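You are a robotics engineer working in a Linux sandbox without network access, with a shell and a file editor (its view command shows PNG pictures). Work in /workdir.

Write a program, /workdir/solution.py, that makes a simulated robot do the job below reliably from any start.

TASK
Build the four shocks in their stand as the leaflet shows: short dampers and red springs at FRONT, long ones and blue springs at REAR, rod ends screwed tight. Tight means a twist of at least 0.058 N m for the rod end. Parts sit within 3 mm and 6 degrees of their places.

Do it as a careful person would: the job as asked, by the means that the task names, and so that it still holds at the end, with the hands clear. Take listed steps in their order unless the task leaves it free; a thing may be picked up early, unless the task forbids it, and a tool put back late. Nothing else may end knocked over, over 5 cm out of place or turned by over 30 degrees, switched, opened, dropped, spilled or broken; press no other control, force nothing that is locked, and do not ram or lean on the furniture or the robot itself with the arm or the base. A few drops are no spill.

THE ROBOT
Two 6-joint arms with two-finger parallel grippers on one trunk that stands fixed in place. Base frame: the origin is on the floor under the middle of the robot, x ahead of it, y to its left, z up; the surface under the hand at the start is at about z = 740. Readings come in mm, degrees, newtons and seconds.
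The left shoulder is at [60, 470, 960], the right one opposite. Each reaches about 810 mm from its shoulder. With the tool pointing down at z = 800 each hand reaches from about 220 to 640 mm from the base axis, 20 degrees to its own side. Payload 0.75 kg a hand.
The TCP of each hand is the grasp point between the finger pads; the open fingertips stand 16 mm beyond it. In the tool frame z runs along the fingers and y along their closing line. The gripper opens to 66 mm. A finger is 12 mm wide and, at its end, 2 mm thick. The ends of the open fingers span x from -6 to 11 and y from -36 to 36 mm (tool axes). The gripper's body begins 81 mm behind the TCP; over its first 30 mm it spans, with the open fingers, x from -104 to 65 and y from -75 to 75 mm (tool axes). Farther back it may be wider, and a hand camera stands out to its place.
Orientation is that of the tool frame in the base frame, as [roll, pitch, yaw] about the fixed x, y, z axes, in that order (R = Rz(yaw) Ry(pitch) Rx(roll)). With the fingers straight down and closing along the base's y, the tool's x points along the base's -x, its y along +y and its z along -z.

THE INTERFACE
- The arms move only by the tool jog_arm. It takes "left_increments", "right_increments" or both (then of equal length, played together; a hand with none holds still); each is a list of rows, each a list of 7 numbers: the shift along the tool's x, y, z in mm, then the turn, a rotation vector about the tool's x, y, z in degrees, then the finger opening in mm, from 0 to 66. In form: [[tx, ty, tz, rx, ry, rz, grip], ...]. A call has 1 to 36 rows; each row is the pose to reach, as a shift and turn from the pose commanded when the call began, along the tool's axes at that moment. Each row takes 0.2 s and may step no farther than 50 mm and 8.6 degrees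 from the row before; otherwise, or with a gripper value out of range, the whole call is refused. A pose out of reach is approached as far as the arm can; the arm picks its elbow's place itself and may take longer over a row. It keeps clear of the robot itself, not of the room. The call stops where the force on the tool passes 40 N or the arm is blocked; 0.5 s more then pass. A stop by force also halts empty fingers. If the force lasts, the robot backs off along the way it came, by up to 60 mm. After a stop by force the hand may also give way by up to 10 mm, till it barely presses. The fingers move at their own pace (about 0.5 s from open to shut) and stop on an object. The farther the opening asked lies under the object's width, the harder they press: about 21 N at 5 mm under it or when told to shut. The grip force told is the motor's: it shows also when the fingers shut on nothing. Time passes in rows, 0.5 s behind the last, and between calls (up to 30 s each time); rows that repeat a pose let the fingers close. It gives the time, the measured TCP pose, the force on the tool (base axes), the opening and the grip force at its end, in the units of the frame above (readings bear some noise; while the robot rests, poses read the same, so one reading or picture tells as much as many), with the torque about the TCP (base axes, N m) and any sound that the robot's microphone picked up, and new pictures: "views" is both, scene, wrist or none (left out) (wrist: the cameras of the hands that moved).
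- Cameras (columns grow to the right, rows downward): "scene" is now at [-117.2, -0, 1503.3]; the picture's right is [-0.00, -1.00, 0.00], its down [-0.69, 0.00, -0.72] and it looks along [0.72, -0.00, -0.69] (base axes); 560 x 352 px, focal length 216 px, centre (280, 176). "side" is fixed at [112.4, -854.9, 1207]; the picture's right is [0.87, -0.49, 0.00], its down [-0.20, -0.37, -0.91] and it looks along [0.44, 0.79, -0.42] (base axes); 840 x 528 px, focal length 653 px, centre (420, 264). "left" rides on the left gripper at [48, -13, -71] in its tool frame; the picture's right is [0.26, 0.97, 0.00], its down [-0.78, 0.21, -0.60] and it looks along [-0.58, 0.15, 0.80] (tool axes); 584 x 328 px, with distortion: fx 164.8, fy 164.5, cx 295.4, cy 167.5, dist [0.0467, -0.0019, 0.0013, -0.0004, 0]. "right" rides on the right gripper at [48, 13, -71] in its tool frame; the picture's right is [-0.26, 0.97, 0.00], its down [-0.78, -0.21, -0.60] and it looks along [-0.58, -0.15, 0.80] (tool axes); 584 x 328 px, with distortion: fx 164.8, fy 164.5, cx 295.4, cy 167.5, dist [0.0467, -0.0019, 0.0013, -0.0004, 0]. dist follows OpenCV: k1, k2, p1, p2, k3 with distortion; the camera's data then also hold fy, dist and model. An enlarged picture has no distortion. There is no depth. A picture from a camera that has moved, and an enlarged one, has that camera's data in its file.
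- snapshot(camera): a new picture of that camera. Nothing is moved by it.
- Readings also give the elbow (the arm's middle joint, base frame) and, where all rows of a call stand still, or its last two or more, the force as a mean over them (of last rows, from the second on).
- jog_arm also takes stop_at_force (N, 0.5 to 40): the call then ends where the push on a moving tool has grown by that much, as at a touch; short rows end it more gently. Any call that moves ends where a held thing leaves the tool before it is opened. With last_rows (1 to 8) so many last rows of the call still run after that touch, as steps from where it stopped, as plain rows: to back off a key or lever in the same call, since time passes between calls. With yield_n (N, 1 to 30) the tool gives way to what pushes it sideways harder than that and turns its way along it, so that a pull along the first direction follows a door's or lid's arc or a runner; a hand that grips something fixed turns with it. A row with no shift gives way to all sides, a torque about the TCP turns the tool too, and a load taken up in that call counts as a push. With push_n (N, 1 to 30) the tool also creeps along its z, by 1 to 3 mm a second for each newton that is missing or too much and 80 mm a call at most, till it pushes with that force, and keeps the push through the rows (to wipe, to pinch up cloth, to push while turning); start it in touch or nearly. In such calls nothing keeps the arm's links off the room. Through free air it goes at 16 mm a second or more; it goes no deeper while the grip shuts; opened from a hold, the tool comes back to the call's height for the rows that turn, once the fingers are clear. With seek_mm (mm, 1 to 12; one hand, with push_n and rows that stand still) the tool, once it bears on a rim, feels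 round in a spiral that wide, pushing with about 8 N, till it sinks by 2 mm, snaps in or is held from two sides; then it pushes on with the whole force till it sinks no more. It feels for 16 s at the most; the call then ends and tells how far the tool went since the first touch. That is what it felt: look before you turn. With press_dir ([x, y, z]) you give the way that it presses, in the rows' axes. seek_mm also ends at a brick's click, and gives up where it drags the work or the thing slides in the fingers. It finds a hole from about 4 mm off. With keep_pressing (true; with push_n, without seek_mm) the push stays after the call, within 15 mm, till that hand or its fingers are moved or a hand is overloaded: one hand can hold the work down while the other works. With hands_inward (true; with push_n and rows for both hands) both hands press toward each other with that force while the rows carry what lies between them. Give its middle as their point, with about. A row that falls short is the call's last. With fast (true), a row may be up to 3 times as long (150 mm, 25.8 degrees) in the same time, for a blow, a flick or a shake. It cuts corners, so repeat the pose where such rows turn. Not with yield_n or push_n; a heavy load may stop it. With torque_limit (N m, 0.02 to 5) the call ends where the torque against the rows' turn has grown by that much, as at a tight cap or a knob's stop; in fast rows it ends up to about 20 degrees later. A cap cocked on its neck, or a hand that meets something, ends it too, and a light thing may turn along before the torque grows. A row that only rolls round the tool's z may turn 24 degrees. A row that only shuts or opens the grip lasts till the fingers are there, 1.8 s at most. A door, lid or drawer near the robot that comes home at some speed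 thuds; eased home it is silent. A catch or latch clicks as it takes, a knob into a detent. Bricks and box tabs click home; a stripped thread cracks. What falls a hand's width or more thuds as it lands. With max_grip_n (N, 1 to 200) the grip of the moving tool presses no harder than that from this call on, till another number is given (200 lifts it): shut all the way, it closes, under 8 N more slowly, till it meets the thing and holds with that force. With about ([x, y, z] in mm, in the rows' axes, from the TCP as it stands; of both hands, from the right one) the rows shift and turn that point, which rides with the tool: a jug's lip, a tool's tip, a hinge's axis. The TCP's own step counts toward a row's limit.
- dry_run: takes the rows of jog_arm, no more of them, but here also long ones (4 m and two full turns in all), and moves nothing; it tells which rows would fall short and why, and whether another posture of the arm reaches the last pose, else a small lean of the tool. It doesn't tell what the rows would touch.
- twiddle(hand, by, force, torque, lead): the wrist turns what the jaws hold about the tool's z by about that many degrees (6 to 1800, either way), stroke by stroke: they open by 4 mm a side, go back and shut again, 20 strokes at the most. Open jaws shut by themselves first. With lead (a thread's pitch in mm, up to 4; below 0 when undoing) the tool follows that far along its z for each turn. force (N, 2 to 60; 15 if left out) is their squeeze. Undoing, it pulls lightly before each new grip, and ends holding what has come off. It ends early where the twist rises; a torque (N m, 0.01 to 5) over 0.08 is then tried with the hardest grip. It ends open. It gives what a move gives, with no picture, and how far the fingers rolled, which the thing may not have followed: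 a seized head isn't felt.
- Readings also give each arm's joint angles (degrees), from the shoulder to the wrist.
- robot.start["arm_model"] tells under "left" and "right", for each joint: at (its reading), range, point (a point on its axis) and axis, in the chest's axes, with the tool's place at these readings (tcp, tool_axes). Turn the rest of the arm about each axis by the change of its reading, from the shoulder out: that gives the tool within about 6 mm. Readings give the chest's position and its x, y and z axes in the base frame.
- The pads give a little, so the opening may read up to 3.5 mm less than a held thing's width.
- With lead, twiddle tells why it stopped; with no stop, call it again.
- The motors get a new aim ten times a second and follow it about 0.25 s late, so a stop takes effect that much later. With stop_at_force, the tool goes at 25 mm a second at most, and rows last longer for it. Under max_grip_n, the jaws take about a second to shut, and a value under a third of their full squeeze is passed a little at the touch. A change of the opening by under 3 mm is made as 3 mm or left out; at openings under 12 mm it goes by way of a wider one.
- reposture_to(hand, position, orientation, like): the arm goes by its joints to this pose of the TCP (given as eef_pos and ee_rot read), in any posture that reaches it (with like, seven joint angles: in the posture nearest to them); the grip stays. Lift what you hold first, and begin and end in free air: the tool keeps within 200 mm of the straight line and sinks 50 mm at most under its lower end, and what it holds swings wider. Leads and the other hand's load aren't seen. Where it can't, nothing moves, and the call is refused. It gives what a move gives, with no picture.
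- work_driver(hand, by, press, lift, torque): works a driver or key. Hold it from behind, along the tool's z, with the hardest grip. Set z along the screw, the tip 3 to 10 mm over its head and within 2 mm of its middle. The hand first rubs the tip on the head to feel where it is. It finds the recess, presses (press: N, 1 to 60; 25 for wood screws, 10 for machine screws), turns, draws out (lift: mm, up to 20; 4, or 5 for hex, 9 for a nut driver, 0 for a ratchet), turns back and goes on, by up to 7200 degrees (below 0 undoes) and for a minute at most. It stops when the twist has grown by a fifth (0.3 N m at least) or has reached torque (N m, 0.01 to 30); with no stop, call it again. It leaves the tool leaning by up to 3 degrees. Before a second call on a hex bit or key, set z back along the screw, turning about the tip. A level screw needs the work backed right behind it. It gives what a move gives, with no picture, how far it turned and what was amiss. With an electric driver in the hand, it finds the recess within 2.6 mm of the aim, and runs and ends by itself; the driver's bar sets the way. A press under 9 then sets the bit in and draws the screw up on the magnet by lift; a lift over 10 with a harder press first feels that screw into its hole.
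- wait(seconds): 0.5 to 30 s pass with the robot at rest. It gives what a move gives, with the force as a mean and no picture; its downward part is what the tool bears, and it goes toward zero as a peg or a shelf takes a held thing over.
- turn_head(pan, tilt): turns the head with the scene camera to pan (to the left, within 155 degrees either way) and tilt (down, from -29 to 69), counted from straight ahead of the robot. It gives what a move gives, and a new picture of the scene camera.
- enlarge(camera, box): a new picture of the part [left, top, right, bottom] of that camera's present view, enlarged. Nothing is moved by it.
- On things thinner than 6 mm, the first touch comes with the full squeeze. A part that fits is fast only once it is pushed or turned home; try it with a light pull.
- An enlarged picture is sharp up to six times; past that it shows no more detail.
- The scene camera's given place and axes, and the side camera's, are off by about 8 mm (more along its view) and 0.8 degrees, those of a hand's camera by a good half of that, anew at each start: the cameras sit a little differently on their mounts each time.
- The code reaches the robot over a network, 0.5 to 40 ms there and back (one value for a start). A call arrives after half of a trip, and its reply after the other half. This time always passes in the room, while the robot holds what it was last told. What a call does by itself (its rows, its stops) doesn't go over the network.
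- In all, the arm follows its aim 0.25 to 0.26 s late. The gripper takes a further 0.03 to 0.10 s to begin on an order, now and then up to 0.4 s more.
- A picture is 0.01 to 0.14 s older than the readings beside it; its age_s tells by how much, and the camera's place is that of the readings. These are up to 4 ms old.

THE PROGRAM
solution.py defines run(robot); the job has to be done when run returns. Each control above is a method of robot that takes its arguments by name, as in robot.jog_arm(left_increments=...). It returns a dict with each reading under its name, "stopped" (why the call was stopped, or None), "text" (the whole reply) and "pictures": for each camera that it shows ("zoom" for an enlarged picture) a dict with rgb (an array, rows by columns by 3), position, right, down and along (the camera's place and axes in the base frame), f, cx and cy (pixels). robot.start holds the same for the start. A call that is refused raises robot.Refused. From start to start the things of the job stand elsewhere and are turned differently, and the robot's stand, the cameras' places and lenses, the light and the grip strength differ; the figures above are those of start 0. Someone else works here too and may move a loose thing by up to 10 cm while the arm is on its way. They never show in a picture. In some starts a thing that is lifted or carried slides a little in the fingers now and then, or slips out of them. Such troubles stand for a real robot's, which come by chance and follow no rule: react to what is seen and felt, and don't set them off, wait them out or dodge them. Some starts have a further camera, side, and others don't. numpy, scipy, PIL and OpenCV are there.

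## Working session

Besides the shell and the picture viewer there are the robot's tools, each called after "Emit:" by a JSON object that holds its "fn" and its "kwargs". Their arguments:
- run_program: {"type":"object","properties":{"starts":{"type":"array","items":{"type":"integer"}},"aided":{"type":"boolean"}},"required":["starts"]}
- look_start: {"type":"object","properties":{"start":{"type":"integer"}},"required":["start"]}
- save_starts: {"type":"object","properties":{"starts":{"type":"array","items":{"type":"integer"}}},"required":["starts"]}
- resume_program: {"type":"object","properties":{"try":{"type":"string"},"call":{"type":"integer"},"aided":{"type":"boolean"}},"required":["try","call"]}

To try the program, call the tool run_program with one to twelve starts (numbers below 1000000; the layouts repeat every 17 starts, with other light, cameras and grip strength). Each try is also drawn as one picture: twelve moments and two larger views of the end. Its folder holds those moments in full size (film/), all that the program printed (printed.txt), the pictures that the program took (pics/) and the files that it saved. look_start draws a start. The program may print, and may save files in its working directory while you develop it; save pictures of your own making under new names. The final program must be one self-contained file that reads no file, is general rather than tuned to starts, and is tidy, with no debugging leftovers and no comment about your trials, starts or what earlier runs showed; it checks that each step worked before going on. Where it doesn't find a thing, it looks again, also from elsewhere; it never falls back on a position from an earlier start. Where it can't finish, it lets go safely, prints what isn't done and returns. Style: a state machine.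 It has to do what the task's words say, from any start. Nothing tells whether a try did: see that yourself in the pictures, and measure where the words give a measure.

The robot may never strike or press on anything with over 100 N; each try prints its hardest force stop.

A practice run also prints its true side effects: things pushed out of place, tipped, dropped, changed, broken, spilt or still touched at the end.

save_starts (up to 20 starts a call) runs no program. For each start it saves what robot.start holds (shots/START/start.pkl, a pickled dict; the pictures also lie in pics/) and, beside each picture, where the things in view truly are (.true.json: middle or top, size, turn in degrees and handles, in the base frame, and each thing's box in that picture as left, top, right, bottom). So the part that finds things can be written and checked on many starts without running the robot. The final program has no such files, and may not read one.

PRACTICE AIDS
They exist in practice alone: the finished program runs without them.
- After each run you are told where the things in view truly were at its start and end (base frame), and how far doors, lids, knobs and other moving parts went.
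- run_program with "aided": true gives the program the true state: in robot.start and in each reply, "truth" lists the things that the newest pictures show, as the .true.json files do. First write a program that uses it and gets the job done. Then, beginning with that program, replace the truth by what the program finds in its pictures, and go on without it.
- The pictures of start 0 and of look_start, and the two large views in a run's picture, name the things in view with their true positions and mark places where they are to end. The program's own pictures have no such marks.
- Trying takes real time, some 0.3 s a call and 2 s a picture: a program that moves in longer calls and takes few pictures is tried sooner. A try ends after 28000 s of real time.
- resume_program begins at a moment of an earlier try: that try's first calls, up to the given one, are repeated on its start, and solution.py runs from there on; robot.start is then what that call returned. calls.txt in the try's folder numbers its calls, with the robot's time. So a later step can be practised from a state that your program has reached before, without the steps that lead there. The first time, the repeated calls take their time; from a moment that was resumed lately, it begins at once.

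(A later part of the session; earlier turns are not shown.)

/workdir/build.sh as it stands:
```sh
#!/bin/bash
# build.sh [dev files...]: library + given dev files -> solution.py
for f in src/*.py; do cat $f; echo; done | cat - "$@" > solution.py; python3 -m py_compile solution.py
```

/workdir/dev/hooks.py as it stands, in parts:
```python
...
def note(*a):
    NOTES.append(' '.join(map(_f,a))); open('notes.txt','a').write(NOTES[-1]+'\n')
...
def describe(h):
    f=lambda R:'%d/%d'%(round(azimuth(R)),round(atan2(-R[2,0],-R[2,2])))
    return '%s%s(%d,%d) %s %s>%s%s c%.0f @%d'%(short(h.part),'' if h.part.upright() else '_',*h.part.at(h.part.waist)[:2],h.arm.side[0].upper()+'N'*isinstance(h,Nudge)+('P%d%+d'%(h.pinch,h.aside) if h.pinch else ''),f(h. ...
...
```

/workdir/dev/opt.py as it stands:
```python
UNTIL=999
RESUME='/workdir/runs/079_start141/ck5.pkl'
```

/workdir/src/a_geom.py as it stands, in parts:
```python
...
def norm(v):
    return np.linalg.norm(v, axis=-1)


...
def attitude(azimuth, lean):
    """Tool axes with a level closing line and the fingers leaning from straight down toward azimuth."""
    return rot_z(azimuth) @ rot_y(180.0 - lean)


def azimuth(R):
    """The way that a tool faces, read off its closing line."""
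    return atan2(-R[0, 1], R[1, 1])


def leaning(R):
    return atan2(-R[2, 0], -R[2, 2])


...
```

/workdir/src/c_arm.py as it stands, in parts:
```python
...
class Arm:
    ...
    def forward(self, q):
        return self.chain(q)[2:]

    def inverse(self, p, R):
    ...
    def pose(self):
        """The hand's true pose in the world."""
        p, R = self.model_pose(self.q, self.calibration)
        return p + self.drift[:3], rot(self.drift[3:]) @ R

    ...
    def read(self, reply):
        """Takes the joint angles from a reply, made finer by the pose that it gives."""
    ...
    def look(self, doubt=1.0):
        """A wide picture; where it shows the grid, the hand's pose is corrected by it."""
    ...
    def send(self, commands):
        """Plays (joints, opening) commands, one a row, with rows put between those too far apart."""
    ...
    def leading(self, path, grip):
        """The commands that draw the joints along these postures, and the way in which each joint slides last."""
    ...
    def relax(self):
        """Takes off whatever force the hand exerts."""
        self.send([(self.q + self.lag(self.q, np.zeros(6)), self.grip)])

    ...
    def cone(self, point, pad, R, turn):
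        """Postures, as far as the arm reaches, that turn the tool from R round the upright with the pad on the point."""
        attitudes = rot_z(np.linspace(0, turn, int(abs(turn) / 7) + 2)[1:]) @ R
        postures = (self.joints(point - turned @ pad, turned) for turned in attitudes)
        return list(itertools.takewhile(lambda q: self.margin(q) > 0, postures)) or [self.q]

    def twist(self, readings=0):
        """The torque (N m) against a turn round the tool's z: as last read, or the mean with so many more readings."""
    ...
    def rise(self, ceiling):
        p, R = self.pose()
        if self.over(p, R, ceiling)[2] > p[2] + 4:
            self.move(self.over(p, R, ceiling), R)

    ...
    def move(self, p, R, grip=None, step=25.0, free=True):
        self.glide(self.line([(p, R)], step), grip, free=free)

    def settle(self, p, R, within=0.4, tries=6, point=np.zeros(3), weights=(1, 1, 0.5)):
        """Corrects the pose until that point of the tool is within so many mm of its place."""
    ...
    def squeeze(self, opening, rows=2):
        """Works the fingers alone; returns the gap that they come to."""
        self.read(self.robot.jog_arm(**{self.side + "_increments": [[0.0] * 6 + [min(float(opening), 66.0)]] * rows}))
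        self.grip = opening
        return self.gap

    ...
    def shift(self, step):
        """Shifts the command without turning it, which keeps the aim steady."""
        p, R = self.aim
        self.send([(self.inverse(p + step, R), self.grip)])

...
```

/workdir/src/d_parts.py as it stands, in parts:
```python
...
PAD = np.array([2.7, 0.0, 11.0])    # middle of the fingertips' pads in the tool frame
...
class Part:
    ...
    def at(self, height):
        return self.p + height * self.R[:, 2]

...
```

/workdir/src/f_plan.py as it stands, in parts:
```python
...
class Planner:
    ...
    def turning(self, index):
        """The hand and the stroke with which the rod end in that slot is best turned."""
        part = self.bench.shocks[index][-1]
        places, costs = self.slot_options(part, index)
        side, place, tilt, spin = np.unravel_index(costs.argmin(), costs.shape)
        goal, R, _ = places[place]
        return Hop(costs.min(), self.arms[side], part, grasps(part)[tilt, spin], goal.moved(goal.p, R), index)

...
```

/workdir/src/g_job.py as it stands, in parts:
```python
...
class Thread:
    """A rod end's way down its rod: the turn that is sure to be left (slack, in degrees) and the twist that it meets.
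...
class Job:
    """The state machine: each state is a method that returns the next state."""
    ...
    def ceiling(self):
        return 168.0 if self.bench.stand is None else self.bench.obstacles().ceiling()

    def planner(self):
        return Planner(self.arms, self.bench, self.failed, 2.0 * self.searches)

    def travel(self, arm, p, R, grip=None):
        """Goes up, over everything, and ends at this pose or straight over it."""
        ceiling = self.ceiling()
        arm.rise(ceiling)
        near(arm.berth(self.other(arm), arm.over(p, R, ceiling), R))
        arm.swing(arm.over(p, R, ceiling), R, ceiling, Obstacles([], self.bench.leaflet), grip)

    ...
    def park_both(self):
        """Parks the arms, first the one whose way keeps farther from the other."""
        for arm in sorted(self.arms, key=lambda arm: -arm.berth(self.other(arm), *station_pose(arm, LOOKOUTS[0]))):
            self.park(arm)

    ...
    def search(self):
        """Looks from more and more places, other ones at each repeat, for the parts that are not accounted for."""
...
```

```bash
cd /workdir; cut -c1-110 runs/081*/notes.txt | grep -v "^   " | tail -110
```

```text
HOP 5 e(586,-133) R -7/40>90/40#3 c8 @303
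sight 1.0 1.0 (0.8,-0.1,-0.4) (-0.0,0.0,-1.6)
reach 0.68
grip 12.5
carried 12.5
watch 0.00 260.0 9.9 0.00
gauge 1.00 0.96 (0.2,-1.0,0.7) (1.3,0.6,8.7)
wide -0.63
depth 2.1 16:(-0.0,0.2,2.2)(2.6,1.8,-2.1)
first (0.5,-0.2,-0.4) 12.5
T 1946 az 33 gap 7.0 tw -0.001 net 0.000 [(882.0, -147.0, 1)]
T 1953 az 26 gap 7.0 tw -0.016 net 0.000 [(882.0, -154.0, 1)]
T 1960 az 20 gap 7.0 tw -0.027 net 0.000 [(882.0, -160.0, 1)]
T 1966 az 14 gap 7.0 tw -0.019 net 0.000 [(882.0, -167.0, 1)]
T 1973 az 7 gap 7.0 tw -0.012 net 0.000 [(882.0, -173.0, 1)]
T 1979 az 1 gap 7.0 tw -0.016 net 0.000 [(882.0, -180.0, 1)]
T 1984 az 86 gap 12.5 tw -0.070 net 0.000 [(882.0, 174.0, 0)]
T 1990 az 80 gap 12.5 tw -0.046 net 0.000 [(882.0, 168.0, 0)]
T 1997 az 73 gap 12.5 tw -0.040 net 0.000 [(882.0, 162.0, 0)]
T 2003 az 66 gap 12.5 tw -0.053 net 0.000 [(882.0, 155.0, 0)]
T 2010 az 60 gap 12.5 tw -0.042 net 0.000 [(882.0, 149.0, 0)]
T 2017 az 53 gap 12.5 tw -0.060 net 0.000 [(882.0, 142.0, 0)]
T 2023 az 46 gap 12.5 tw -0.040 net 0.000 [(883.0, 136.0, 0)]
T 2030 az 40 gap 12.5 tw -0.029 net 0.000 [(882.0, 129.0, 1)]
T 2036 az 33 gap 12.5 tw -0.028 net 0.000 [(882.0, 123.0, 1)]
T 2043 az 27 gap 12.5 tw -0.033 net 0.000 [(882.0, 116.0, 0)]
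T 2050 az 20 gap 12.5 tw -0.014 net 0.000 [(882.0, 110.0, 0)]
T 2056 az 13 gap 12.5 tw -0.021 net 0.000 [(882.0, 103.0, 1)]
T 2063 az 7 gap 12.5 tw -0.043 net 0.000 [(882.0, 97.0, 0)]
T 2069 az 0 gap 12.5 tw 0.017 net 0.000 [(882.0, 90.0, 0)]
T 2074 az 86 gap 7.4 tw -0.043 net 0.000 [(882.0, 85.0, 0)]
T 2080 az 79 gap 7.4 tw -0.018 net 0.032 [(882.0, 78.0, 0)]
T 2087 az 73 gap 7.4 tw -0.014 net 0.049 [(882.0, 72.0, 0)]
T 2094 az 66 gap 7.4 tw -0.047 net -0.011 [(882.0, 66.0, 0)]
T 2100 az 60 gap 7.4 tw -0.059 net -0.051 [(882.0, 59.0, 0)]
T 2107 az 53 gap 7.0 tw -0.040 net -0.002 [(882.0, 52.0, 0)]
T 2113 az 46 gap 7.0 tw -0.050 net -0.034 [(882.0, 46.0, 0)]
T 2120 az 40 gap 7.0 tw -0.010 net -0.016 [(882.0, 40.0, 1)]
T 2126 az 33 gap 7.0 tw -0.003 net -0.001 [(882.0, 33.0, 1)]
T 2133 az 27 gap 7.0 tw -0.025 net -0.014 [(882.0, 26.0, 1)]
T 2140 az 20 gap 7.0 tw 0.046 net 0.091 [(882.0, 20.0, 1)]
T 2146 az 14 gap 7.0 tw 0.012 net 0.039 [(881.0, 13.0, 0)]
T 2153 az 7 gap 7.0 tw 0.023 net 0.051 [(881.0, 7.0, 0)]
T 2159 az 0 gap 7.0 tw 0.040 net 0.042 [(881.0, 1.0, 0)]
T 2164 az 86 gap 12.5 tw 0.014 net 0.079 [(882.0, -4.0, 1)]
T 2170 az 80 gap 12.5 tw 0.013 net 0.095 [(882.0, -10.0, 0)]
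T 2176 az 74 gap 12.9 tw 0.186 net 0.290 [(882.0, -13.0, 0)]
T 2183 az 67 gap 13.3 tw 0.162 net 0.297 [(882.0, -13.0, 0)]
T 2189 az 60 gap 14.0 tw 0.148 net 0.300 [(883.0, -12.0, 0)]
T 2196 az 53 gap 14.0 tw 0.098 net 0.204 [(883.0, -11.0, 1)]
T 2203 az 47 gap 14.0 tw 0.069 net 0.139 [(883.0, -10.0, 1)]
T 2209 az 40 gap 13.7 tw 0.059 net 0.107 [(881.0, -9.0, 0)]
T 2216 az 33 gap 13.3 tw -0.014 net 0.007 [(881.0, -8.0, 0)]
T 2223 az 27 gap 12.5 tw -0.031 net -0.003 [(881.0, -7.0, 0)]
T 2230 az 20 gap 9.4 tw -0.097 net -0.115 [(881.0, 8.0, 1)]
T 2236 az 13 gap 9.0 tw -0.022 net -0.018 [(881.0, 4.0, 1)]
T 2243 az 7 gap 9.0 tw 0.013 net 0.031 [(881.0, -1.0, 1)]
T 2249 az 1 gap 8.6 tw 0.028 net 0.065 [(881.0, -4.0, 1)]
T 2253 az 86 gap 12.5 tw 0.023 net 0.075 [(882.0, -4.0, 0)]
T 2260 az 80 gap 12.5 tw 0.035 net 0.110 [(882.0, -10.0, 0)]
T 2266 az 74 gap 12.9 tw 0.179 net 0.305 [(882.0, -13.0, 0)]
T 2272 az 67 gap 13.3 tw 0.169 net 0.300 [(883.0, -13.0, 0)]
T 2279 az 61 gap 14.0 tw 0.151 net 0.285 [(883.0, -12.0, 0)]
T 2286 az 54 gap 14.0 tw 0.092 net 0.178 [(883.0, -11.0, 1)]
T 2293 az 47 gap 14.0 tw 0.050 net 0.079 [(883.0, -10.0, 1)]
T 2300 az 40 gap 13.7 tw 0.043 net 0.063 [(881.0, -9.0, 1)]
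T 2306 az 33 gap 7.0 tw -0.050 net -0.037 [(882.0, 32.0, 2)]
T 2313 az 26 gap 7.0 tw -0.052 net -0.050 [(882.0, 26.0, 3)]
T 2320 az 20 gap 7.0 tw -0.033 net -0.046 [(882.0, 19.0, 3)]
T 2326 az 13 gap 7.0 tw -0.004 net 0.009 [(882.0, 13.0, 3)]
T 2333 az 7 gap 7.0 tw 0.014 net 0.026 [(882.0, 7.0, 3)]
T 2339 az 0 gap 7.0 tw 0.031 net 0.029 [(882.0, 1.0, 3)]
T 2344 az 86 gap 12.5 tw 0.033 net 0.123 [(882.0, -4.0, 0)]
T 2350 az 80 gap 12.5 tw 0.061 net 0.141 [(882.0, -10.0, 0)]
T 2356 az 73 gap 12.9 tw 0.173 net 0.322 [(882.0, -13.0, 0)]
T 2363 az 67 gap 13.3 tw 0.185 net 0.299 [(882.0, -13.0, 0)]
T 2370 az 60 gap 14.0 tw 0.148 net 0.301 [(883.0, -12.0, 0)]
T 2376 az 53 gap 14.0 tw 0.101 net 0.172 [(883.0, -11.0, 0)]
T 2383 az 47 gap 14.0 tw 0.079 net 0.121 [(884.0, -10.0, 1)]
T 2390 az 40 gap 13.7 tw 0.023 net 0.061 [(881.0, -8.0, 0)]
T 2397 az 33 gap 13.3 tw -0.024 net 0.017 [(881.0, -6.0, 1)]
T 2403 az 26 gap 7.0 tw -0.046 net -0.060 [(882.0, 25.0, 3)]
T 2410 az 20 gap 7.0 tw -0.028 net -0.014 [(882.0, 19.0, 3)]
T 2416 az 14 gap 7.0 tw -0.019 net 0.005 [(882.0, 13.0, 3)]
T 2423 az 7 gap 7.0 tw 0.044 net 0.078 [(882.0, 7.0, 3)]
T 2429 az 0 gap 7.0 tw 0.072 net 0.092 [(882.0, 1.0, 3)]
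T 2433 az 86 gap 12.5 tw 0.001 net 0.049 [(882.0, -4.0, 1)]
T 2440 az 80 gap 12.5 tw 0.040 net 0.093 [(882.0, -10.0, 0)]
T 2446 az 74 gap 12.9 tw 0.185 net 0.336 [(882.0, -13.0, 0)]
T 2452 az 67 gap 13.3 tw 0.245 net 0.418 [(883.0, -13.0, 0)]
T 2459 az 60 gap 14.0 tw 0.148 net 0.272 [(883.0, -12.0, 0)]
T 2466 az 54 gap 14.0 tw 0.096 net 0.200 [(884.0, -11.0, 1)]
T 2473 az 47 gap 14.0 tw 0.147 net 0.225 [(884.0, -10.0, 1)]
T 2480 az 40 gap 13.7 tw 0.029 net 0.069 [(881.0, -8.0, 0)]
T 2486 az 33 gap 13.3 tw -0.021 net -0.004 [(881.0, -7.0, 0)]
T 2493 az 26 gap 9.4 tw -0.095 net -0.110 [(882.0, 13.0, 2)]
T 2500 az 20 gap 8.2 tw -0.084 net -0.083 [(882.0, 13.0, 2)]
T 2506 az 13 gap 7.4 tw -0.042 net -0.033 [(882.0, 12.0, 2)]
T 2513 az 7 gap 7.4 tw -0.018 net -0.010 [(882.0, 7.0, 2)]
T 2519 az 0 gap 7.0 tw 0.022 net 0.031 [(882.0, 2.0, 2)]
T 2523 az 86 gap 12.5 tw 0.021 net 0.087 [(882.0, -2.0, 1)]
T 2530 az 80 gap 12.5 tw 0.001 net 0.051 [(882.0, -8.0, 1)]
screwed 27 -324.0 3 5 -1 -5 0 -3 -2 0 -1 9 4 5 4 8 9 29 30 30 20 14 11 1 0 -12 -2 3 6 8 11 30 30 28 18 8 6 -4 
```

```bash
cd /workdir && cat > exp/e1.py <<'EOF'
import glob,re,numpy as np,sys
rows=[]
for path in sorted(glob.glob('/workdir/runs/0[6-9]*_start*/notes.txt')):
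    r=int(path.split('/')[3][:3])
    if r<64 or r in (72,73,74,75,76,77,80,81): continue
    for hop in open(path).read().split('HOP ')[1:]:
        L=hop.split('\n'); k=[i for i,l in enumerate(L) if l.startswith('screwed')]
        if not k or '#' not in L[0]: continue
        w=L[k[0]].split(); tw=np.array(w[3:],float); slack=float(w[2]); last=L[k[0]+1].split(' | ')[-1]
        g=re.search(r'g([\d.]+)/([\d.]+)',last).groups(); dep=[float(l.split()[1]) for l in L if l.startswith('depth')]
        slot=int(re.search(r'#(\d)',L[0]).group(1)); side=re.search(r'\) ([LR])',L[0]).group(1); lean=int(re.search(r'/(\d+)#',L[0]).group(1))
        rows.append((path.split('/')[3],slot,side,lean,dep[-1] if dep else 0,2206-slack,tw,float(g[0]),float(g[1]),int(w[1])))
print(len(rows))
for r in rows:
    if r[6][-3:].max()>=20 or r[8]>13.2: print(r[0],r[1],r[2],r[3],'d',r[4],'tot %.0f'%r[5],r[9],'g',r[7],r[8],' '.join('%d'%x for x in r[6][-14:]))
for name,sel in (('short',lambda r:r[1]<2),('long',lambda r:r[1]>=2),('L',lambda r:r[2]=='L'),('R',lambda r:r[2]=='R')):
    S=[r for r in rows if sel(r) and r[9]==23]
    M=np.full((len(S),30),np.nan)
    for i,r in enumerate(S): M[i,:len(r[6])]=r[6][:30]
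    print(name,len(S),' '.join('%.0f'%x for x in np.nanmedian(M[:,:26],0)))
EOF
python3 exp/e1.py 2>/dev/null
```

```text
154
064_start115 1 L 35 d 1.7 tot 2223 23 g 12.8 12.8 0 -3 -2 1 6 2 5 -1 5 6 7 8 12 24
064_start119 1 R 25 d 0.56 tot 2345 25 g 14.2 14.2 7 5 4 2 3 4 11 6 9 5 5 8 6 7
070_start125 1 L 30 d 2.5 tot 2230 23 g 13.8 13.8 8 8 10 4 0 2 4 4 7 6 8 8 12 16
078_start145 2 R 45 d 1.4 tot 2242 23 g 12.8 12.8 15 5 4 7 5 13 1 7 5 9 6 6 26 21
079_start141 2 L 25 d 2.6 tot 2190 23 g 12.5 14.0 1 3 -1 0 1 4 1 5 1 8 11 36 37 31
short 72 0 0 0 0 0 -1 0 1 0 1 2 2 4 3 5 5 5 6 7 8 8 8 9 9 11 10
long 78 0 0 0 -1 -1 -1 0 0 1 1 2 2 4 4 5 6 6 7 7 8 8 9 9 9 8 12
L 75 0 0 0 0 0 -1 0 1 1 1 2 2 4 3 4 5 5 6 7 8 8 8 8 9 10 10
R 75 0 0 0 -1 -1 -1 0 0 0 1 2 2 3 4 6 7 6 7 7 8 8 9 9 9 8 12
```

```bash
cd /workdir && cat > dev/t82.py <<'EOF'
def tru(robot,side,p):
    t=robot.snapshot(camera=side).get('truth') or []
    t=[x for x in t if norm(np.array(x['centre'][:2])-p[:2])<15 and x['centre'][2]>800]
    return ' '.join('%s%d/%d/%d'%(x['name'].split()[-1][0],x['centre'][2],x['yaw'],x['tilt']) for x in sorted(t,key=lambda x:-x['centre'][2]))
_feel=Thread.feel
def _fl(self,arm,turned):
    _feel(self,arm,turned)
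    if self.slack<110:
        note('T','%.0f'%(2206-self.slack),'az %.0f'%azimuth(arm.pose()[1]),'g',arm.gap,'tw %.3f'%arm.twist(7),'net %.2f'%(self.twists[-1] if self.twists else 0),tru(DEV['robot'],arm.side,DEV['job'].hop.goal.p))
Thread.feel=_fl
Thread.tight=lambda self,arm: self.slack<-200 or len(self.twists)>3 and min(self.twists[-3:])>0.24
EOF
printf "UNTIL=999\nRESUME='/workdir/runs/071_start130/ck19.pkl'\n" > dev/opt.py; ./build.sh dev/hooks.py dev/opt.py dev/t82.py
```

```text
(no output)
```

Emit:
{"fn": "resume_program", "kwargs": {"try": "071_start130", "call": 1550, "aided": true}}

```text
start 130: the program ran to its end; ended at 3454 s after 1647 calls; force stops 0; side effects: none; picture: runs/082_start130/film.png
truly, at the start (base frame, mm): short damper middle [614.0, 229.0, 801.0], turned -116.0 degrees; red spring middle [397.0, 123.0, 769.0], turned -67.0 degrees; spring cup middle [607.0, -5.0, 747.0], turned 79.0 degrees; short damper middle [642.0, 321.0, 801.0], turned -109.0 degrees; red spring middle [456.0, 287.0, 769.0], turned -18.0 degrees; spring cup middle [552.0, -263.0, 747.0], turned 71.0 degrees; long damper middle [628.0, 275.0, 809.0], turned -102.0 degrees; blue spring middle [362.0, 68.0, 777.0], turned 1.0 degrees; spring cup middle [581.0, -151.0, 747.0], turned -105.0 degrees; long damper middle [599.0, 183.0, 809.0], turned -95.0 degrees; blue spring middle [432.0, 200.0, 777.0], turned 113.0 degrees; spring cup middle [355.0, -157.0, 747.0], turned -175.0 degrees; rod end middle [561.0, -217.0, 745.0], turned 158.0 degrees; rod end middle [459.0, -273.0, 766.0], turned -81.0 degrees; rod end middle [467.0, -314.0, 766.0], turned -71.0 degrees; rod end middle [475.0, -355.0, 766.0], turned -61.0 degrees
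truly, at the end (base frame, mm): short damper middle [505.0, -22.0, 805.0], turned -94.0 degrees; red spring middle [505.0, 34.0, 814.0], turned 1.0 degrees; spring cup middle [505.0, 34.0, 846.0], turned 57.0 degrees; short damper middle [505.0, 34.0, 805.0], turned -93.0 degrees; red spring middle [505.0, -23.0, 814.0], turned 108.0 degrees; spring cup middle [505.0, -134.0, 862.0], turned 78.0 degrees; long damper middle [505.0, -78.0, 813.0], turned -94.0 degrees; blue spring middle [504.0, -78.0, 822.0], turned -38.0 degrees; spring cup middle [505.0, -22.0, 846.0], turned 161.0 degrees; long damper middle [505.0, -134.0, 813.0], turned -94.0 degrees; blue spring middle [505.0, -134.0, 822.0], turned 60.0 degrees; spring cup middle [505.0, -78.0, 862.0], turned 107.0 degrees; rod end middle [505.0, -22.0, 865.0], turned -169.0 degrees; rod end middle [505.0, -134.0, 881.0], turned -55.0 degrees; rod end middle [505.0, 34.0, 865.0], turned -74.0 degrees; rod end middle [505.0, -78.0, 881.0], turned -54.0 degrees
hops 23 calls 3197 894 s cpu 27 mem 224 [] [] []
```

```bash
cd /workdir; grep -E "^(T |HOP|depth|first|seated|cupoff|TROUBLE|SOUND)" runs/082*/notes.txt | cut -c1-110 | head -110
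```

```text
HOP 19 e(419,-70) L -60/35>0/35#0 c2 @1550
depth 2.2 16:(0.5,0.1,2.3)(1.2,0.9,-2.2)
first (-0.9,-2.4,1.4) 12.3
T 2100 az -31 g 7.5 tw -0.044 net -0.03 e866/150/0 c846/69/0 s814/9/0 d806/-91/0
T 2107 az -37 g 7.5 tw -0.038 net -0.01 e866/143/0 c846/66/0 s814/6/0 d806/-94/0
T 2114 az -44 g 7.5 tw -0.068 net -0.04 e867/136/0 c847/66/0 s815/6/0 d807/-94/0
T 2120 az -50 g 7.5 tw -0.044 net -0.02 e866/130/1 c846/66/1 s814/6/1 d805/-94/1
T 2127 az -57 g 7.5 tw -0.046 net -0.03 e866/123/1 c846/66/1 s814/6/1 d805/-94/1
T 2133 az -64 g 7.5 tw -0.011 net -0.04 e866/117/1 c846/65/1 s814/6/1 d805/-94/1
T 2140 az -70 g 7.5 tw -0.043 net -0.06 e866/110/1 c846/65/1 s814/6/1 d805/-94/1
T 2146 az -77 g 7.5 tw -0.005 net -0.02 e866/104/1 c846/65/1 s814/6/1 d805/-94/1
T 2153 az -83 g 7.2 tw 0.048 net 0.04 e866/97/1 c846/65/1 s814/6/1 d805/-94/1
T 2160 az -90 g 7.2 tw 0.029 net 0.01 e866/90/1 c846/65/1 s814/6/1 d805/-94/1
T 2164 az -4 g 12.6 tw -0.002 net 0.02 e866/87/1 c846/65/1 s814/6/1 d805/-94/1
T 2170 az -11 g 12.6 tw 0.007 net 0.04 e866/80/1 c846/64/1 s814/5/1 d805/-94/1
T 2177 az -17 g 12.6 tw 0.029 net 0.05 e866/74/1 c846/64/1 s814/5/1 d805/-94/1
T 2184 az -24 g 12.6 tw 0.058 net 0.12 e866/67/1 c846/63/1 s814/5/1 d805/-94/1
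T 2190 az -30 g 12.6 tw 0.028 net 0.07 e866/61/1 c846/63/1 s814/5/1 d805/-94/1
T 2197 az -37 g 12.6 tw 0.064 net 0.07 e866/54/1 c846/63/1 s814/5/1 d805/-94/1
T 2203 az -44 g 12.6 tw 0.033 net 0.04 e866/48/1 c846/62/1 s814/4/1 d806/-94/1
T 2210 az -50 g 12.9 tw 0.023 net 0.05 e866/41/1 c846/61/1 s814/4/1 d805/-95/1
T 2216 az -56 g 12.9 tw 0.053 net 0.06 e866/35/1 c846/61/1 s814/4/1 d805/-95/1
T 2223 az -63 g 12.9 tw 0.064 net 0.09 e866/29/1 c846/60/1 s814/3/1 d805/-95/1
T 2229 az -70 g 12.9 tw 0.043 net 0.05 e866/22/1 c846/60/1 s814/3/1 d805/-95/1
T 2236 az -76 g 12.9 tw 0.071 net 0.10 e865/16/0 c846/59/0 s814/2/0 d805/-95/0
T 2243 az -83 g 12.9 tw 0.069 net 0.12 e865/9/1 c846/58/1 s814/2/1 d805/-95/1
T 2249 az -89 g 12.9 tw 0.080 net 0.11 e865/3/1 c846/58/1 s814/2/1 d805/-96/1
T 2253 az -3 g 7.5 tw 0.023 net 0.10 e866/0/0 c846/62/0 s814/2/0 d805/-96/0
T 2259 az -10 g 7.5 tw 0.044 net 0.15 e866/-7/0 c846/61/0 s814/2/0 d806/-96/0
T 2266 az -16 g 7.5 tw 0.122 net 0.19 e866/-14/0 c846/60/0 s814/1/0 d806/-96/0
T 2273 az -23 g 7.5 tw 0.059 net 0.19 e866/-21/0 c846/60/0 s815/1/0 d806/-96/0
T 2279 az -30 g 7.5 tw 0.106 net 0.21 e866/-27/0 c846/59/0 s814/0/0 d806/-96/0
T 2286 az -36 g 7.5 tw 0.038 net 0.16 e866/-34/0 c847/58/0 s815/0/0 d806/-96/0
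T 2293 az -43 g 7.5 tw 0.066 net 0.18 e866/-40/0 c847/58/0 s815/0/0 d806/-96/0
T 2299 az -50 g 7.5 tw 0.123 net 0.26 e865/-46/1 c846/57/1 s814/-1/1 d805/-96/1
T 2306 az -56 g 7.5 tw 0.107 net 0.24 e865/-53/1 c846/56/1 s814/-1/1 d805/-96/1
T 2312 az -63 g 7.5 tw 0.103 net 0.23 e865/-59/1 c846/56/1 s814/-2/1 d805/-97/1
T 2319 az -69 g 7.5 tw 0.146 net 0.24 e865/-65/0 c846/55/0 s814/-2/0 d805/-97/0
T 2325 az -76 g 7.8 tw 0.159 net 0.28 e865/-72/0 c846/54/0 s814/-2/0 d805/-97/0
T 2332 az -82 g 7.8 tw 0.152 net 0.27 e865/-78/0 c846/53/0 s814/-3/0 d805/-97/0
seated 0.98 0.93 (-0.3,-0.6,0.1) 0.68
cupoff 0.85 0.18
HOP 20 e_(563,-210) R 67/10>60/10(355,0)_ c37 @2312
HOP 21 e_(353,-2) L 65/-40>-120/55(355,70) c24 @2374
depth 0.81 30:(-0.5,-0.0,1.6)(0.3,-1.9,-0.8)
HOP 22 e(352,68) R 60/25>90/25#1 c9 @2426
depth 1.5 11:(0.2,0.2,1.6)(0.7,0.7,-1.5)
first (1.7,0.5,0.1) 12.6
T 2100 az 59 g 7.8 tw -0.009 net 0.00 e866/58/0 c847/176/0 s815/116/0 d806/-94/0
T 2107 az 52 g 7.8 tw -0.018 net -0.01 e866/52/0 c847/176/0 s815/116/0 d806/-94/0
T 2113 az 46 g 7.8 tw -0.003 net 0.00 e866/46/0 c846/176/0 s814/116/0 d805/-94/0
T 2120 az 40 g 7.8 tw -0.004 net -0.01 e866/40/1 c846/176/1 s814/116/1 d805/-94/1
T 2127 az 33 g 7.8 tw 0.009 net 0.02 e866/33/1 c846/176/1 s814/116/1 d805/-94/1
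T 2133 az 26 g 7.8 tw 0.019 net 0.02 e866/26/0 c846/176/0 s814/115/0 d805/-94/0
T 2140 az 20 g 7.8 tw 0.008 net 0.01 e865/20/0 c846/176/0 s814/115/0 d805/-94/0
T 2146 az 13 g 7.8 tw 0.019 net 0.02 e865/14/0 c846/175/0 s814/115/0 d805/-94/0
T 2153 az 7 g 7.8 tw 0.023 net 0.05 e865/7/0 c846/175/0 s814/115/0 d805/-94/0
T 2160 az 0 g 7.8 tw 0.043 net 0.06 e865/1/0 c846/175/0 s814/115/0 d805/-94/0
T 2164 az 86 g 12.6 tw 0.040 net 0.03 e865/-5/0 c846/175/0 s814/115/0 d805/-94/0
T 2170 az 79 g 12.6 tw 0.051 net 0.08 e865/-11/0 c846/174/0 s814/115/0 d805/-94/0
T 2177 az 73 g 12.6 tw 0.033 net 0.04 e865/-17/0 c846/174/0 s814/115/0 d805/-94/0
T 2184 az 66 g 12.6 tw 0.070 net 0.10 e865/-24/0 c846/174/0 s814/114/0 d805/-94/0
T 2190 az 60 g 12.6 tw 0.026 net 0.03 e865/-30/0 c846/173/1 s814/114/1 d805/-94/1
T 2197 az 53 g 12.6 tw 0.048 net 0.06 e865/-36/0 c846/173/0 s814/114/0 d805/-94/0
T 2203 az 46 g 12.6 tw 0.030 net 0.05 e865/-43/0 c846/172/0 s814/114/0 d805/-95/0
T 2210 az 40 g 12.6 tw 0.047 net 0.10 e865/-49/1 c846/172/1 s814/113/1 d805/-95/1
T 2216 az 33 g 12.6 tw 0.062 net 0.07 e865/-55/1 c846/171/1 s814/113/1 d805/-95/1
T 2223 az 27 g 12.9 tw 0.037 net 0.08 e865/-62/0 c846/171/0 s814/113/0 d805/-95/0
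T 2230 az 20 g 12.9 tw 0.064 net 0.06 e865/-68/0 c846/170/0 s814/112/0 d805/-95/0
T 2236 az 13 g 12.9 tw 0.065 net 0.12 e865/-74/0 c846/169/0 s814/112/0 d805/-95/0
T 2243 az 7 g 12.9 tw 0.090 net 0.14 e865/-81/0 c846/169/0 s814/111/0 d805/-95/0
T 2249 az 1 g 12.9 tw 0.085 net 0.16 e865/-87/0 c846/168/0 s814/111/0 d805/-95/0
T 2253 az 86 g 7.5 tw 0.089 net 0.15 e865/-92/0 c846/167/0 s814/111/0 d805/-96/0
T 2260 az 80 g 7.5 tw 0.090 net 0.18 e865/-98/0 c846/167/0 s814/110/0 d805/-96/0
T 2266 az 73 g 7.5 tw 0.081 net 0.19 e865/-104/0 c846/166/0 s814/110/0 d805/-96/0
T 2273 az 67 g 7.5 tw 0.063 net 0.20 e865/-111/0 c846/166/0 s814/110/0 d805/-96/0
T 2279 az 60 g 7.5 tw 0.086 net 0.18 e865/-117/0 c846/165/0 s814/109/0 d805/-96/0
T 2286 az 54 g 7.5 tw 0.098 net 0.21 e865/-123/0 c846/164/0 s814/109/0 d805/-96/0
T 2292 az 47 g 7.5 tw 0.120 net 0.23 e866/-129/0 c846/163/0 s814/108/0 d805/-96/0
T 2299 az 41 g 7.8 tw 0.170 net 0.25 e865/-136/0 c846/163/0 s814/108/0 d805/-96/0
T 2305 az 34 g 7.8 tw 0.157 net 0.23 e865/-143/1 c846/162/1 s814/107/1 d805/-96/1
T 2312 az 27 g 7.8 tw 0.148 net 0.26 e865/-149/1 c846/161/1 s814/107/1 d805/-97/1
T 2319 az 21 g 8.1 tw 0.150 net 0.23 e865/-156/1 c846/160/1 s814/106/1 d805/-97/1
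T 2325 az 14 g 7.8 tw 0.233 net 0.30 e865/-162/0 c846/159/0 s814/106/0 d805/-97/0
T 2332 az 8 g 7.8 tw 0.180 net 0.29 e865/-167/0 c846/159/0 s814/106/0 d805/-96/0
T 2339 az 1 g 8.4 tw 0.189 net 0.27 e865/-172/0 c846/158/0 s814/105/0 d805/-97/0
seated 0.97 0.97 (0.1,-0.0,-0.1) 0.81
cupoff 0.93 0.21
```

```bash
cd /workdir && cat > dev/t83.py <<'EOF'
def things(side,p):
    t=DEV['robot'].snapshot(camera=side).get('truth') or []
    return {x['name'].split()[-1][0]:x for x in t if norm(np.array(x['centre'][:2])-p[:2])<15 and x['centre'][2]>800}
_feel=Thread.feel
def _fl(self,arm,turned):
    _feel(self,arm,turned)
    if self.slack<-120:
        T=things(arm.side,DEV['job'].hop.goal.p)
        note('T','%.0f'%(2206-self.slack),'g',arm.gap,'net %.2f'%self.twists[-1],' '.join('%s%d/%d/%d'%(k,x['centre'][2],x['yaw'],x['tilt']) for k,x in T.items()))
Thread.feel=_fl
Thread.tight=lambda self,arm: self.slack<-400
def stroked(A,start,now,error,gap,stopped):
    job=DEV['job']; th=job.threads[job.hop.slot]
    if th.slack>330: return
    A.relax(); S=[]
    for k in range(56):
        A.shift((0.3 if k<28 else -0.3)*Z+(2*Z if k==0 else -4*Z if k==28 else 0))
        T=things(A.side,job.hop.goal.p)
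        if len(T)==4: S.append([[T[n]['centre'][2],*T[n]['foot_top_z']] for n in 'ecsd'])
    S=np.array(S); m=S.mean((0,2)); DEV.setdefault('tw',[]).append((2206-th.slack,S))
    note('Z','%.0f'%(2206-th.slack),len(S),'range',np.ptp(S[:,3,0]),'e-d %.2f e-c %.2f c-s %.2f s-d %.2f'%(m[0]-m[3],m[0]-m[1],m[1]-m[2],m[2]-m[3]),str(T.get('e'))[:400]*(abs(th.slack+40)<45))
Job.inspect=lambda self: None
EOF
printf "UNTIL=999\nRESUME='/workdir/runs/071_start130/ck19.pkl'\n" > dev/opt.py; ./build.sh dev/hooks.py dev/opt.py dev/t83.py
```

```text
(no output)
```

Emit:
{"fn": "resume_program", "kwargs": {"try": "071_start130", "call": 1550, "aided": true}}

```text
start 130: the program ran to its end; ended at 2308 s after 373 calls; force stops 0; side effects: rod end is still touched; picture: runs/083_start130/film.png
truly, at the start (base frame, mm): short damper middle [614.0, 229.0, 801.0], turned -116.0 degrees; red spring middle [397.0, 123.0, 769.0], turned -67.0 degrees; spring cup middle [607.0, -5.0, 747.0], turned 79.0 degrees; short damper middle [642.0, 321.0, 801.0], turned -109.0 degrees; red spring middle [456.0, 287.0, 769.0], turned -18.0 degrees; spring cup middle [552.0, -263.0, 747.0], turned 71.0 degrees; long damper middle [628.0, 275.0, 809.0], turned -102.0 degrees; blue spring middle [362.0, 68.0, 777.0], turned 1.0 degrees; spring cup middle [581.0, -151.0, 747.0], turned -105.0 degrees; long damper middle [599.0, 183.0, 809.0], turned -95.0 degrees; blue spring middle [432.0, 200.0, 777.0], turned 113.0 degrees; spring cup middle [355.0, -157.0, 747.0], turned -175.0 degrees; rod end middle [561.0, -217.0, 745.0], turned 158.0 degrees; rod end middle [459.0, -273.0, 766.0], turned -81.0 degrees; rod end middle [467.0, -314.0, 766.0], turned -71.0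 degrees; rod end middle [475.0, -355.0, 766.0], turned -61.0 degrees
truly, at the end (base frame, mm): short damper middle [505.0, -22.0, 805.0], turned -90.0 degrees; red spring middle [505.0, 33.0, 818.0], turned 28.0 degrees; spring cup middle [505.0, 32.0, 850.0], turned 58.0 degrees; short damper middle [505.0, 33.0, 809.0], turned -93.0 degrees; red spring middle [505.0, -22.0, 814.0], turned 122.0 degrees; spring cup middle [505.0, -134.0, 862.0], turned 78.0 degrees; long damper middle [505.0, -78.0, 813.0], turned -94.0 degrees; blue spring middle [504.0, -78.0, 822.0], turned -38.0 degrees; spring cup middle [505.0, -22.0, 846.0], turned 180.0 degrees; long damper middle [505.0, -134.0, 813.0], turned -94.0 degrees; blue spring middle [505.0, -134.0, 822.0], turned 60.0 degrees; spring cup middle [505.0, -78.0, 862.0], turned 107.0 degrees; rod end middle [561.0, -217.0, 745.0], turned 158.0 degrees; rod end middle [505.0, -134.0, 881.0], turned -55.0 degrees; rod end middle [504.0, 31.0, 870.0], turned 0.0 degrees; rod end middle [505.0, -78.0, 881.0], turned -54.0 degrees
hops 19 calls 1923 278 s cpu 8 mem 151 [] [] ['CRASH 871, in run\n    state = state()\n  File "solution.py", line 2292, in screw\n    stroked(arm, start, now, error, gap, self.bench.tight[slot])\n    ~~~~~~~^^^^^^^^^^^^^^^^^^^^^^^^^^^^^^^^^^^^^^^^^^^^^^^^^^^^^\n  File "solution.py", line 2481, in stroked\n    note(\'Z\',\'%.0f\'%(2206-th.slack),len(S),\'range\',np.ptp(S[:,3,0]),\'e-d %.2f e-c %.2f c-s %.2f s-d %.2f\'%(m[0]-m[3],m[0]-m[1],m[1]-m[2],m[2]-m[3]),str(T.get(\'e\'))[:400]*(abs(th.slack+40)<45))\n                                                                                                                                                    ~~~~~~~~~~~~~~~~~~~~~^^~~~~~~~~~~~~~~~~~~~~\nTypeError: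 can\'t multiply sequence by non-int of type \'numpy.bool\'\n']
```

```bash
cd /workdir; grep -E "^(T |Z |HOP|depth|first|seated|cupoff|TROUBLE|SOUND|CRASH)" runs/083*/notes.txt | cut -c1-330 | awk '!/^T/ || NR%2==0' | head -70
```

```text
HOP 19 e(419,-70) L -60/35>0/35#0 c2 @1550
depth 1.7 20:(0.0,-0.2,1.8)(3.0,1.7,-1.7)
first (0.2,-1.9,0.1) 12.6
CRASH 871, in run
```

```bash
cd /workdir && sed -i 's/\*(abs(th.slack+40)<45)/*int(abs(th.slack+40)<45)/' dev/t83.py; ./build.sh dev/hooks.py dev/opt.py dev/t83.py
```

```text
(no output)
```

Emit:
{"fn": "resume_program", "kwargs": {"try": "071_start130", "call": 1550, "aided": true}}

```text
start 130: the program ran to its end; ended at 2689 s after 1149 calls; force stops 0; side effects: none; picture: runs/084_start130/film.png
truly, at the start (base frame, mm): short damper middle [614.0, 229.0, 801.0], turned -116.0 degrees; red spring middle [397.0, 123.0, 769.0], turned -67.0 degrees; spring cup middle [607.0, -5.0, 747.0], turned 79.0 degrees; short damper middle [642.0, 321.0, 801.0], turned -109.0 degrees; red spring middle [456.0, 287.0, 769.0], turned -18.0 degrees; spring cup middle [552.0, -263.0, 747.0], turned 71.0 degrees; long damper middle [628.0, 275.0, 809.0], turned -102.0 degrees; blue spring middle [362.0, 68.0, 777.0], turned 1.0 degrees; spring cup middle [581.0, -151.0, 747.0], turned -105.0 degrees; long damper middle [599.0, 183.0, 809.0], turned -95.0 degrees; blue spring middle [432.0, 200.0, 777.0], turned 113.0 degrees; spring cup middle [355.0, -157.0, 747.0], turned -175.0 degrees; rod end middle [561.0, -217.0, 745.0], turned 158.0 degrees; rod end middle [459.0, -273.0, 766.0], turned -81.0 degrees; rod end middle [467.0, -314.0, 766.0], turned -71.0 degrees; rod end middle [475.0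, -355.0, 766.0], turned -61.0 degrees
truly, at the end (base frame, mm): short damper middle [505.0, -22.0, 805.0], turned -90.0 degrees; red spring middle [512.0, 29.0, 818.0], turned 58.0 degrees; spring cup middle [514.0, 23.0, 850.0], turned 85.0 degrees; short damper middle [510.0, 29.0, 808.0], turned -90.0 degrees; red spring middle [505.0, -22.0, 814.0], turned 122.0 degrees; spring cup middle [505.0, -134.0, 862.0], turned 78.0 degrees; long damper middle [505.0, -78.0, 813.0], turned -94.0 degrees; blue spring middle [504.0, -78.0, 822.0], turned -38.0 degrees; spring cup middle [505.0, -22.0, 846.0], turned 180.0 degrees; long damper middle [505.0, -134.0, 813.0], turned -94.0 degrees; blue spring middle [505.0, -134.0, 822.0], turned 60.0 degrees; spring cup middle [505.0, -78.0, 862.0], turned 107.0 degrees; rod end middle [561.0, -217.0, 745.0], turned 158.0 degrees; rod end middle [505.0, -134.0, 881.0], turned -55.0 degrees; rod end middle [518.0, 23.0, 869.0], turned 24.0 degrees; rod end middle [505.0, -78.0, 881.0], turned -54.0 degrees
Trouble in screw: the rod end is not between the fingers.
Not done: shock 1 from the front lacks its tightening.
Not done: shock 2 from the front lacks its rod end.
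hops 20 calls 2699 752 s cpu 12 mem 151 ['screw the rod end is not between the fingers'] ['STOPPED 2537 stopped in row 1 (left hand): the held thing left the tool; the commanded pose is now the measure'] []
```

```bash
cd /workdir; grep -E "^(T |Z |HOP|depth|first|seated|cupoff|TROUBLE|SOUND|CRASH)" runs/084*/notes.txt | cut -c1-330 | awk '!/^T/ || NR%2==0' | head -70
```

```text
HOP 19 e(419,-70) L -60/35>0/35#0 c2 @1550
depth 2.1 16:(0.1,-0.6,2.1)(1.1,0.5,-2.1)
first (-1.1,-2.5,0.3) 12.6
Z 1889 56 range 5.0 e-d 60.68 e-c 19.87 c-s 32.01 s-d 8.80 
Z 1979 56 range 3.0 e-d 60.51 e-c 19.70 c-s 32.01 s-d 8.80 
Z 2069 56 range 6.0 e-d 60.43 e-c 19.57 c-s 32.00 s-d 8.87 
Z 2159 56 range 4.0 e-d 60.21 e-c 19.53 c-s 31.98 s-d 8.71 
Z 2249 56 range 4.0 e-d 60.20 e-c 19.46 c-s 31.98 s-d 8.76 {'name': 'rod end', 'centre': [505.0, 32.0, 867.0], 'size': [14.0, 11.0, 25.0], 'yaw': 12.0, 'tilt': 1, 'foot_top_z': [854.0, 880.0]}
T 2333 g 0.00 net -0.00 s816/60/7 c847/85/8 d806/-90/8 e866/19/7
Z 2339 46 range 0.00 e-d 60.70 e-c 19.04 c-s 31.68 s-d 9.98 
HOP turn 20 e(505,34) L 90/35>0/35#0 c2 @2699
```

```bash
cd /workdir && cat > dev/t85.py <<'EOF'
def things(side,p):
    t=DEV['robot'].snapshot(camera=side).get('truth') or []
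    T={x['name'].split()[-1][0]:x for x in t if norm(np.array(x['centre'][:2])-p[:2])<15 and x['centre'][2]>800}
    return ' '.join('%s%d/%d/%d'%(k,T[k]['centre'][2],T[k]['yaw'],T[k]['tilt']) for k in 'ecsd' if k in T)
def _choose2(self):
    for slot,ways in ((3,(35,-35)),(2,(-35,35))):
        self.hop=hop=self.planner().turning(slot); arm=hop.arm; cup=self.bench.shocks[slot][-2]; point=cup.at(6.5)
        R0=hop.goal.R@hop.grasp; a=azimuth(R0)-45; lean=leaning(R0); R=attitude(a,lean)
        note('HOP',describe(hop))
        self.travel(arm,point-R@PAD,R,38); arm.look(); arm.move(point+35*Z-R@PAD,R); arm.look(); arm.settle(point-R@PAD,R,0.8,4)
        note('T before',things(arm.side,point),'%.3f'%arm.twist(5))
        for shut in (38,0):
            arm.settle(point-R@PAD,R,0.8,4); arm.squeeze(shut); now=a
            for way in ways:
                path=arm.cone(point-1*Z*(shut==0),PAD,attitude(now,lean),way); now+=way; out=[]
                poses=[arm.forward(q) for q,_ in arm.leading(path,0)[0]]
                for p,Rr in poses:
                    arm.send([(arm.inverse(p,Rr),shut)])
                    out.append('%.0f:%.2f'%(azimuth(arm.pose()[1]),arm.twist(5))+(' '+things(arm.side,point) if not shut else ''))
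                note('T',shut,arm.gap,way,(' | ' if shut else '\nT    ').join(['']+out))
        arm.squeeze(38); note('T after',things(arm.side,point)); arm.rise(self.ceiling())
    self.park_both()
Job.choose=_choose2
EOF
./build.sh dev/hooks.py dev/opt.py dev/t85.py
```

```text
(no output)
```

Emit:
{"fn": "resume_program", "kwargs": {"try": "071_start130", "call": 1550, "aided": true}}

```text
start 130: the program ran to its end; ended at 2190 s after 356 calls; force stops 0; side effects: none; picture: runs/085_start130/film.png
truly, at the start (base frame, mm): short damper middle [614.0, 229.0, 801.0], turned -116.0 degrees; red spring middle [397.0, 123.0, 769.0], turned -67.0 degrees; spring cup middle [607.0, -5.0, 747.0], turned 79.0 degrees; short damper middle [642.0, 321.0, 801.0], turned -109.0 degrees; red spring middle [456.0, 287.0, 769.0], turned -18.0 degrees; spring cup middle [552.0, -263.0, 747.0], turned 71.0 degrees; long damper middle [628.0, 275.0, 809.0], turned -102.0 degrees; blue spring middle [362.0, 68.0, 777.0], turned 1.0 degrees; spring cup middle [581.0, -151.0, 747.0], turned -105.0 degrees; long damper middle [599.0, 183.0, 809.0], turned -95.0 degrees; blue spring middle [432.0, 200.0, 777.0], turned 113.0 degrees; spring cup middle [355.0, -157.0, 747.0], turned -175.0 degrees; rod end middle [561.0, -217.0, 745.0], turned 158.0 degrees; rod end middle [459.0, -273.0, 766.0], turned -81.0 degrees; rod end middle [467.0, -314.0, 766.0], turned -71.0 degrees; rod end middle [475.0, -355.0, 766.0], turned -61.0 degrees
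truly, at the end (base frame, mm): short damper middle [505.0, -22.0, 805.0], turned -90.0 degrees; red spring middle [505.0, 33.0, 814.0], turned -30.0 degrees; spring cup middle [505.0, 34.0, 846.0], turned 0.0 degrees; short damper middle [505.0, 34.0, 805.0], turned -91.0 degrees; red spring middle [505.0, -22.0, 814.0], turned 122.0 degrees; spring cup middle [505.0, -134.0, 862.0], turned 81.0 degrees; long damper middle [505.0, -78.0, 813.0], turned -89.0 degrees; blue spring middle [505.0, -78.0, 822.0], turned -35.0 degrees; spring cup middle [505.0, -22.0, 846.0], turned 180.0 degrees; long damper middle [505.0, -134.0, 813.0], turned -93.0 degrees; blue spring middle [505.0, -134.0, 822.0], turned 62.0 degrees; spring cup middle [505.0, -78.0, 862.0], turned 110.0 degrees; rod end middle [561.0, -217.0, 745.0], turned 158.0 degrees; rod end middle [505.0, -134.0, 881.0], turned -53.0 degrees; rod end middle [419.0, -71.0, 752.0], turned 30.0 degrees; rod end middle [505.0, -78.0, 881.0], turned -49.0 degrees
Not done: shock 1 from the front lacks its rod end.
Not done: shock 2 from the front lacks its rod end.
hops 18 calls 1906 185 s cpu 2 mem 141 [] [] []
```

```bash
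cd /workdir; cut -c1-150 runs/085*/notes.txt | head -70; grep -E "^screwed" runs/071_start130/notes.txt | cut -c1-120
```

```text
HOP e(505,-133) R -145/25>83/25#3 c1 @1550
T before e881/-55/0 c862/78/0 s822/60/0 d813/-94/0 -0.002
T 38 38.1 35  | 43:0.01 | 49:0.04 | 55:0.03 | 61:0.04 | 66:0.01 | 72:0.03
T 38 38.1 -35  | 67:-0.03 | 61:-0.03 | 55:-0.02 | 49:-0.03 | 44:-0.01 | 37:-0.04
T 0 24.3 35 
T    43:-0.00 e881/-49/1 c862/85/1 s822/67/1 d813/-87/1
T    48:-0.10 e881/-45/1 c862/89/1 s822/70/1 d813/-84/1
T    54:-0.10 e881/-45/1 c862/90/0 s822/71/0 d813/-84/1
T    60:-0.12 e881/-44/0 c862/92/0 s822/72/0 d813/-84/0
T    66:-0.15 e881/-44/0 c862/92/0 s822/73/0 d813/-84/0
T    72:-0.08 e881/-44/0 c862/93/0 s822/73/0 d813/-84/0
T 0 24.0 -35 
T    67:-0.00 e882/-49/1 c862/87/1 s822/68/1 d813/-89/1
T    61:0.00 e882/-55/1 c862/82/1 s822/62/1 d813/-95/1
T    56:0.11 e882/-56/1 c862/80/1 s822/61/1 d813/-96/1
T    50:0.07 e881/-55/0 c862/80/0 s822/61/0 d813/-95/0
T    44:0.08 e881/-56/0 c862/79/0 s822/60/0 d813/-96/0
T    38:0.10 e882/-57/1 c862/77/1 s822/59/1 d814/-96/1
T after e881/-54/0 c862/80/0 s822/61/0 d813/-93/0
HOP e(505,-77) R -145/25>90/25#2 c1 @1728
T before e881/-54/0 c862/107/0 s822/-38/0 d813/-94/0 -0.027
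T 38 38.1 -35  | 39:0.01 | 34:-0.04 | 28:-0.02 | 22:-0.02 | 16:-0.02 | 10:-0.01
T 38 38.1 35  | 16:-0.02 | 22:0.02 | 27:0.01 | 33:0.01 | 39:0.01 | 45:0.03
T 0 24.3 -35 
T    40:-0.03 e881/-53/1 c862/107/1 s822/-38/1 d813/-94/1
T    34:0.14 e882/-56/1 c862/104/1 s822/-41/1 d813/-96/1
T    28:0.14 e882/-57/2 c862/102/1 s822/-43/1 d813/-97/1
T    23:0.16 e882/-57/1 c862/101/1 s822/-44/1 d813/-97/1
T    17:0.12 e882/-56/1 c862/101/1 s822/-44/1 d813/-96/1
T    11:0.08 e881/-56/0 c862/101/0 s822/-44/0 d813/-96/0
T 0 23.7 35 
T    16:0.01 e882/-50/0 c862/106/0 s822/-38/0 d813/-90/0
T    21:-0.03 e882/-45/0 c862/112/0 s822/-33/0 d813/-85/0
T    27:-0.07 e882/-44/0 c862/112/0 s822/-32/0 d813/-85/0
T    33:-0.05 e882/-45/0 c862/112/0 s822/-32/0 d814/-85/0
T    39:-0.08 e882/-44/1 c862/114/1 s822/-31/1 d814/-84/1
T    44:-0.13 e883/-43/1 c864/115/1 s824/-30/1 d815/-84/1
T after e881/-49/0 c862/110/0 s822/-35/0 d813/-89/0
screwed 23 -2.7 0 1 0 0 1 -1 -1 -1 3 1 2 1 5 4 5 7 7 8 8 11 9 
screwed 23 -9.6 -1 -1 2 -1 2 -1 0 -1 1 1 2 2 5 5 5 8 7 9 8 9 10 10 
screwed 23 -10.5 -1 5 0 -2 5 0 0 0 4 -1 2 4 8 2 2 10 8 5 6 8 9 10 
screwed 23 -10.6 1 3 7 3 3 2 2 0 3 5 1 5 5 4 5 10 9 7 7 9 10 12 
```

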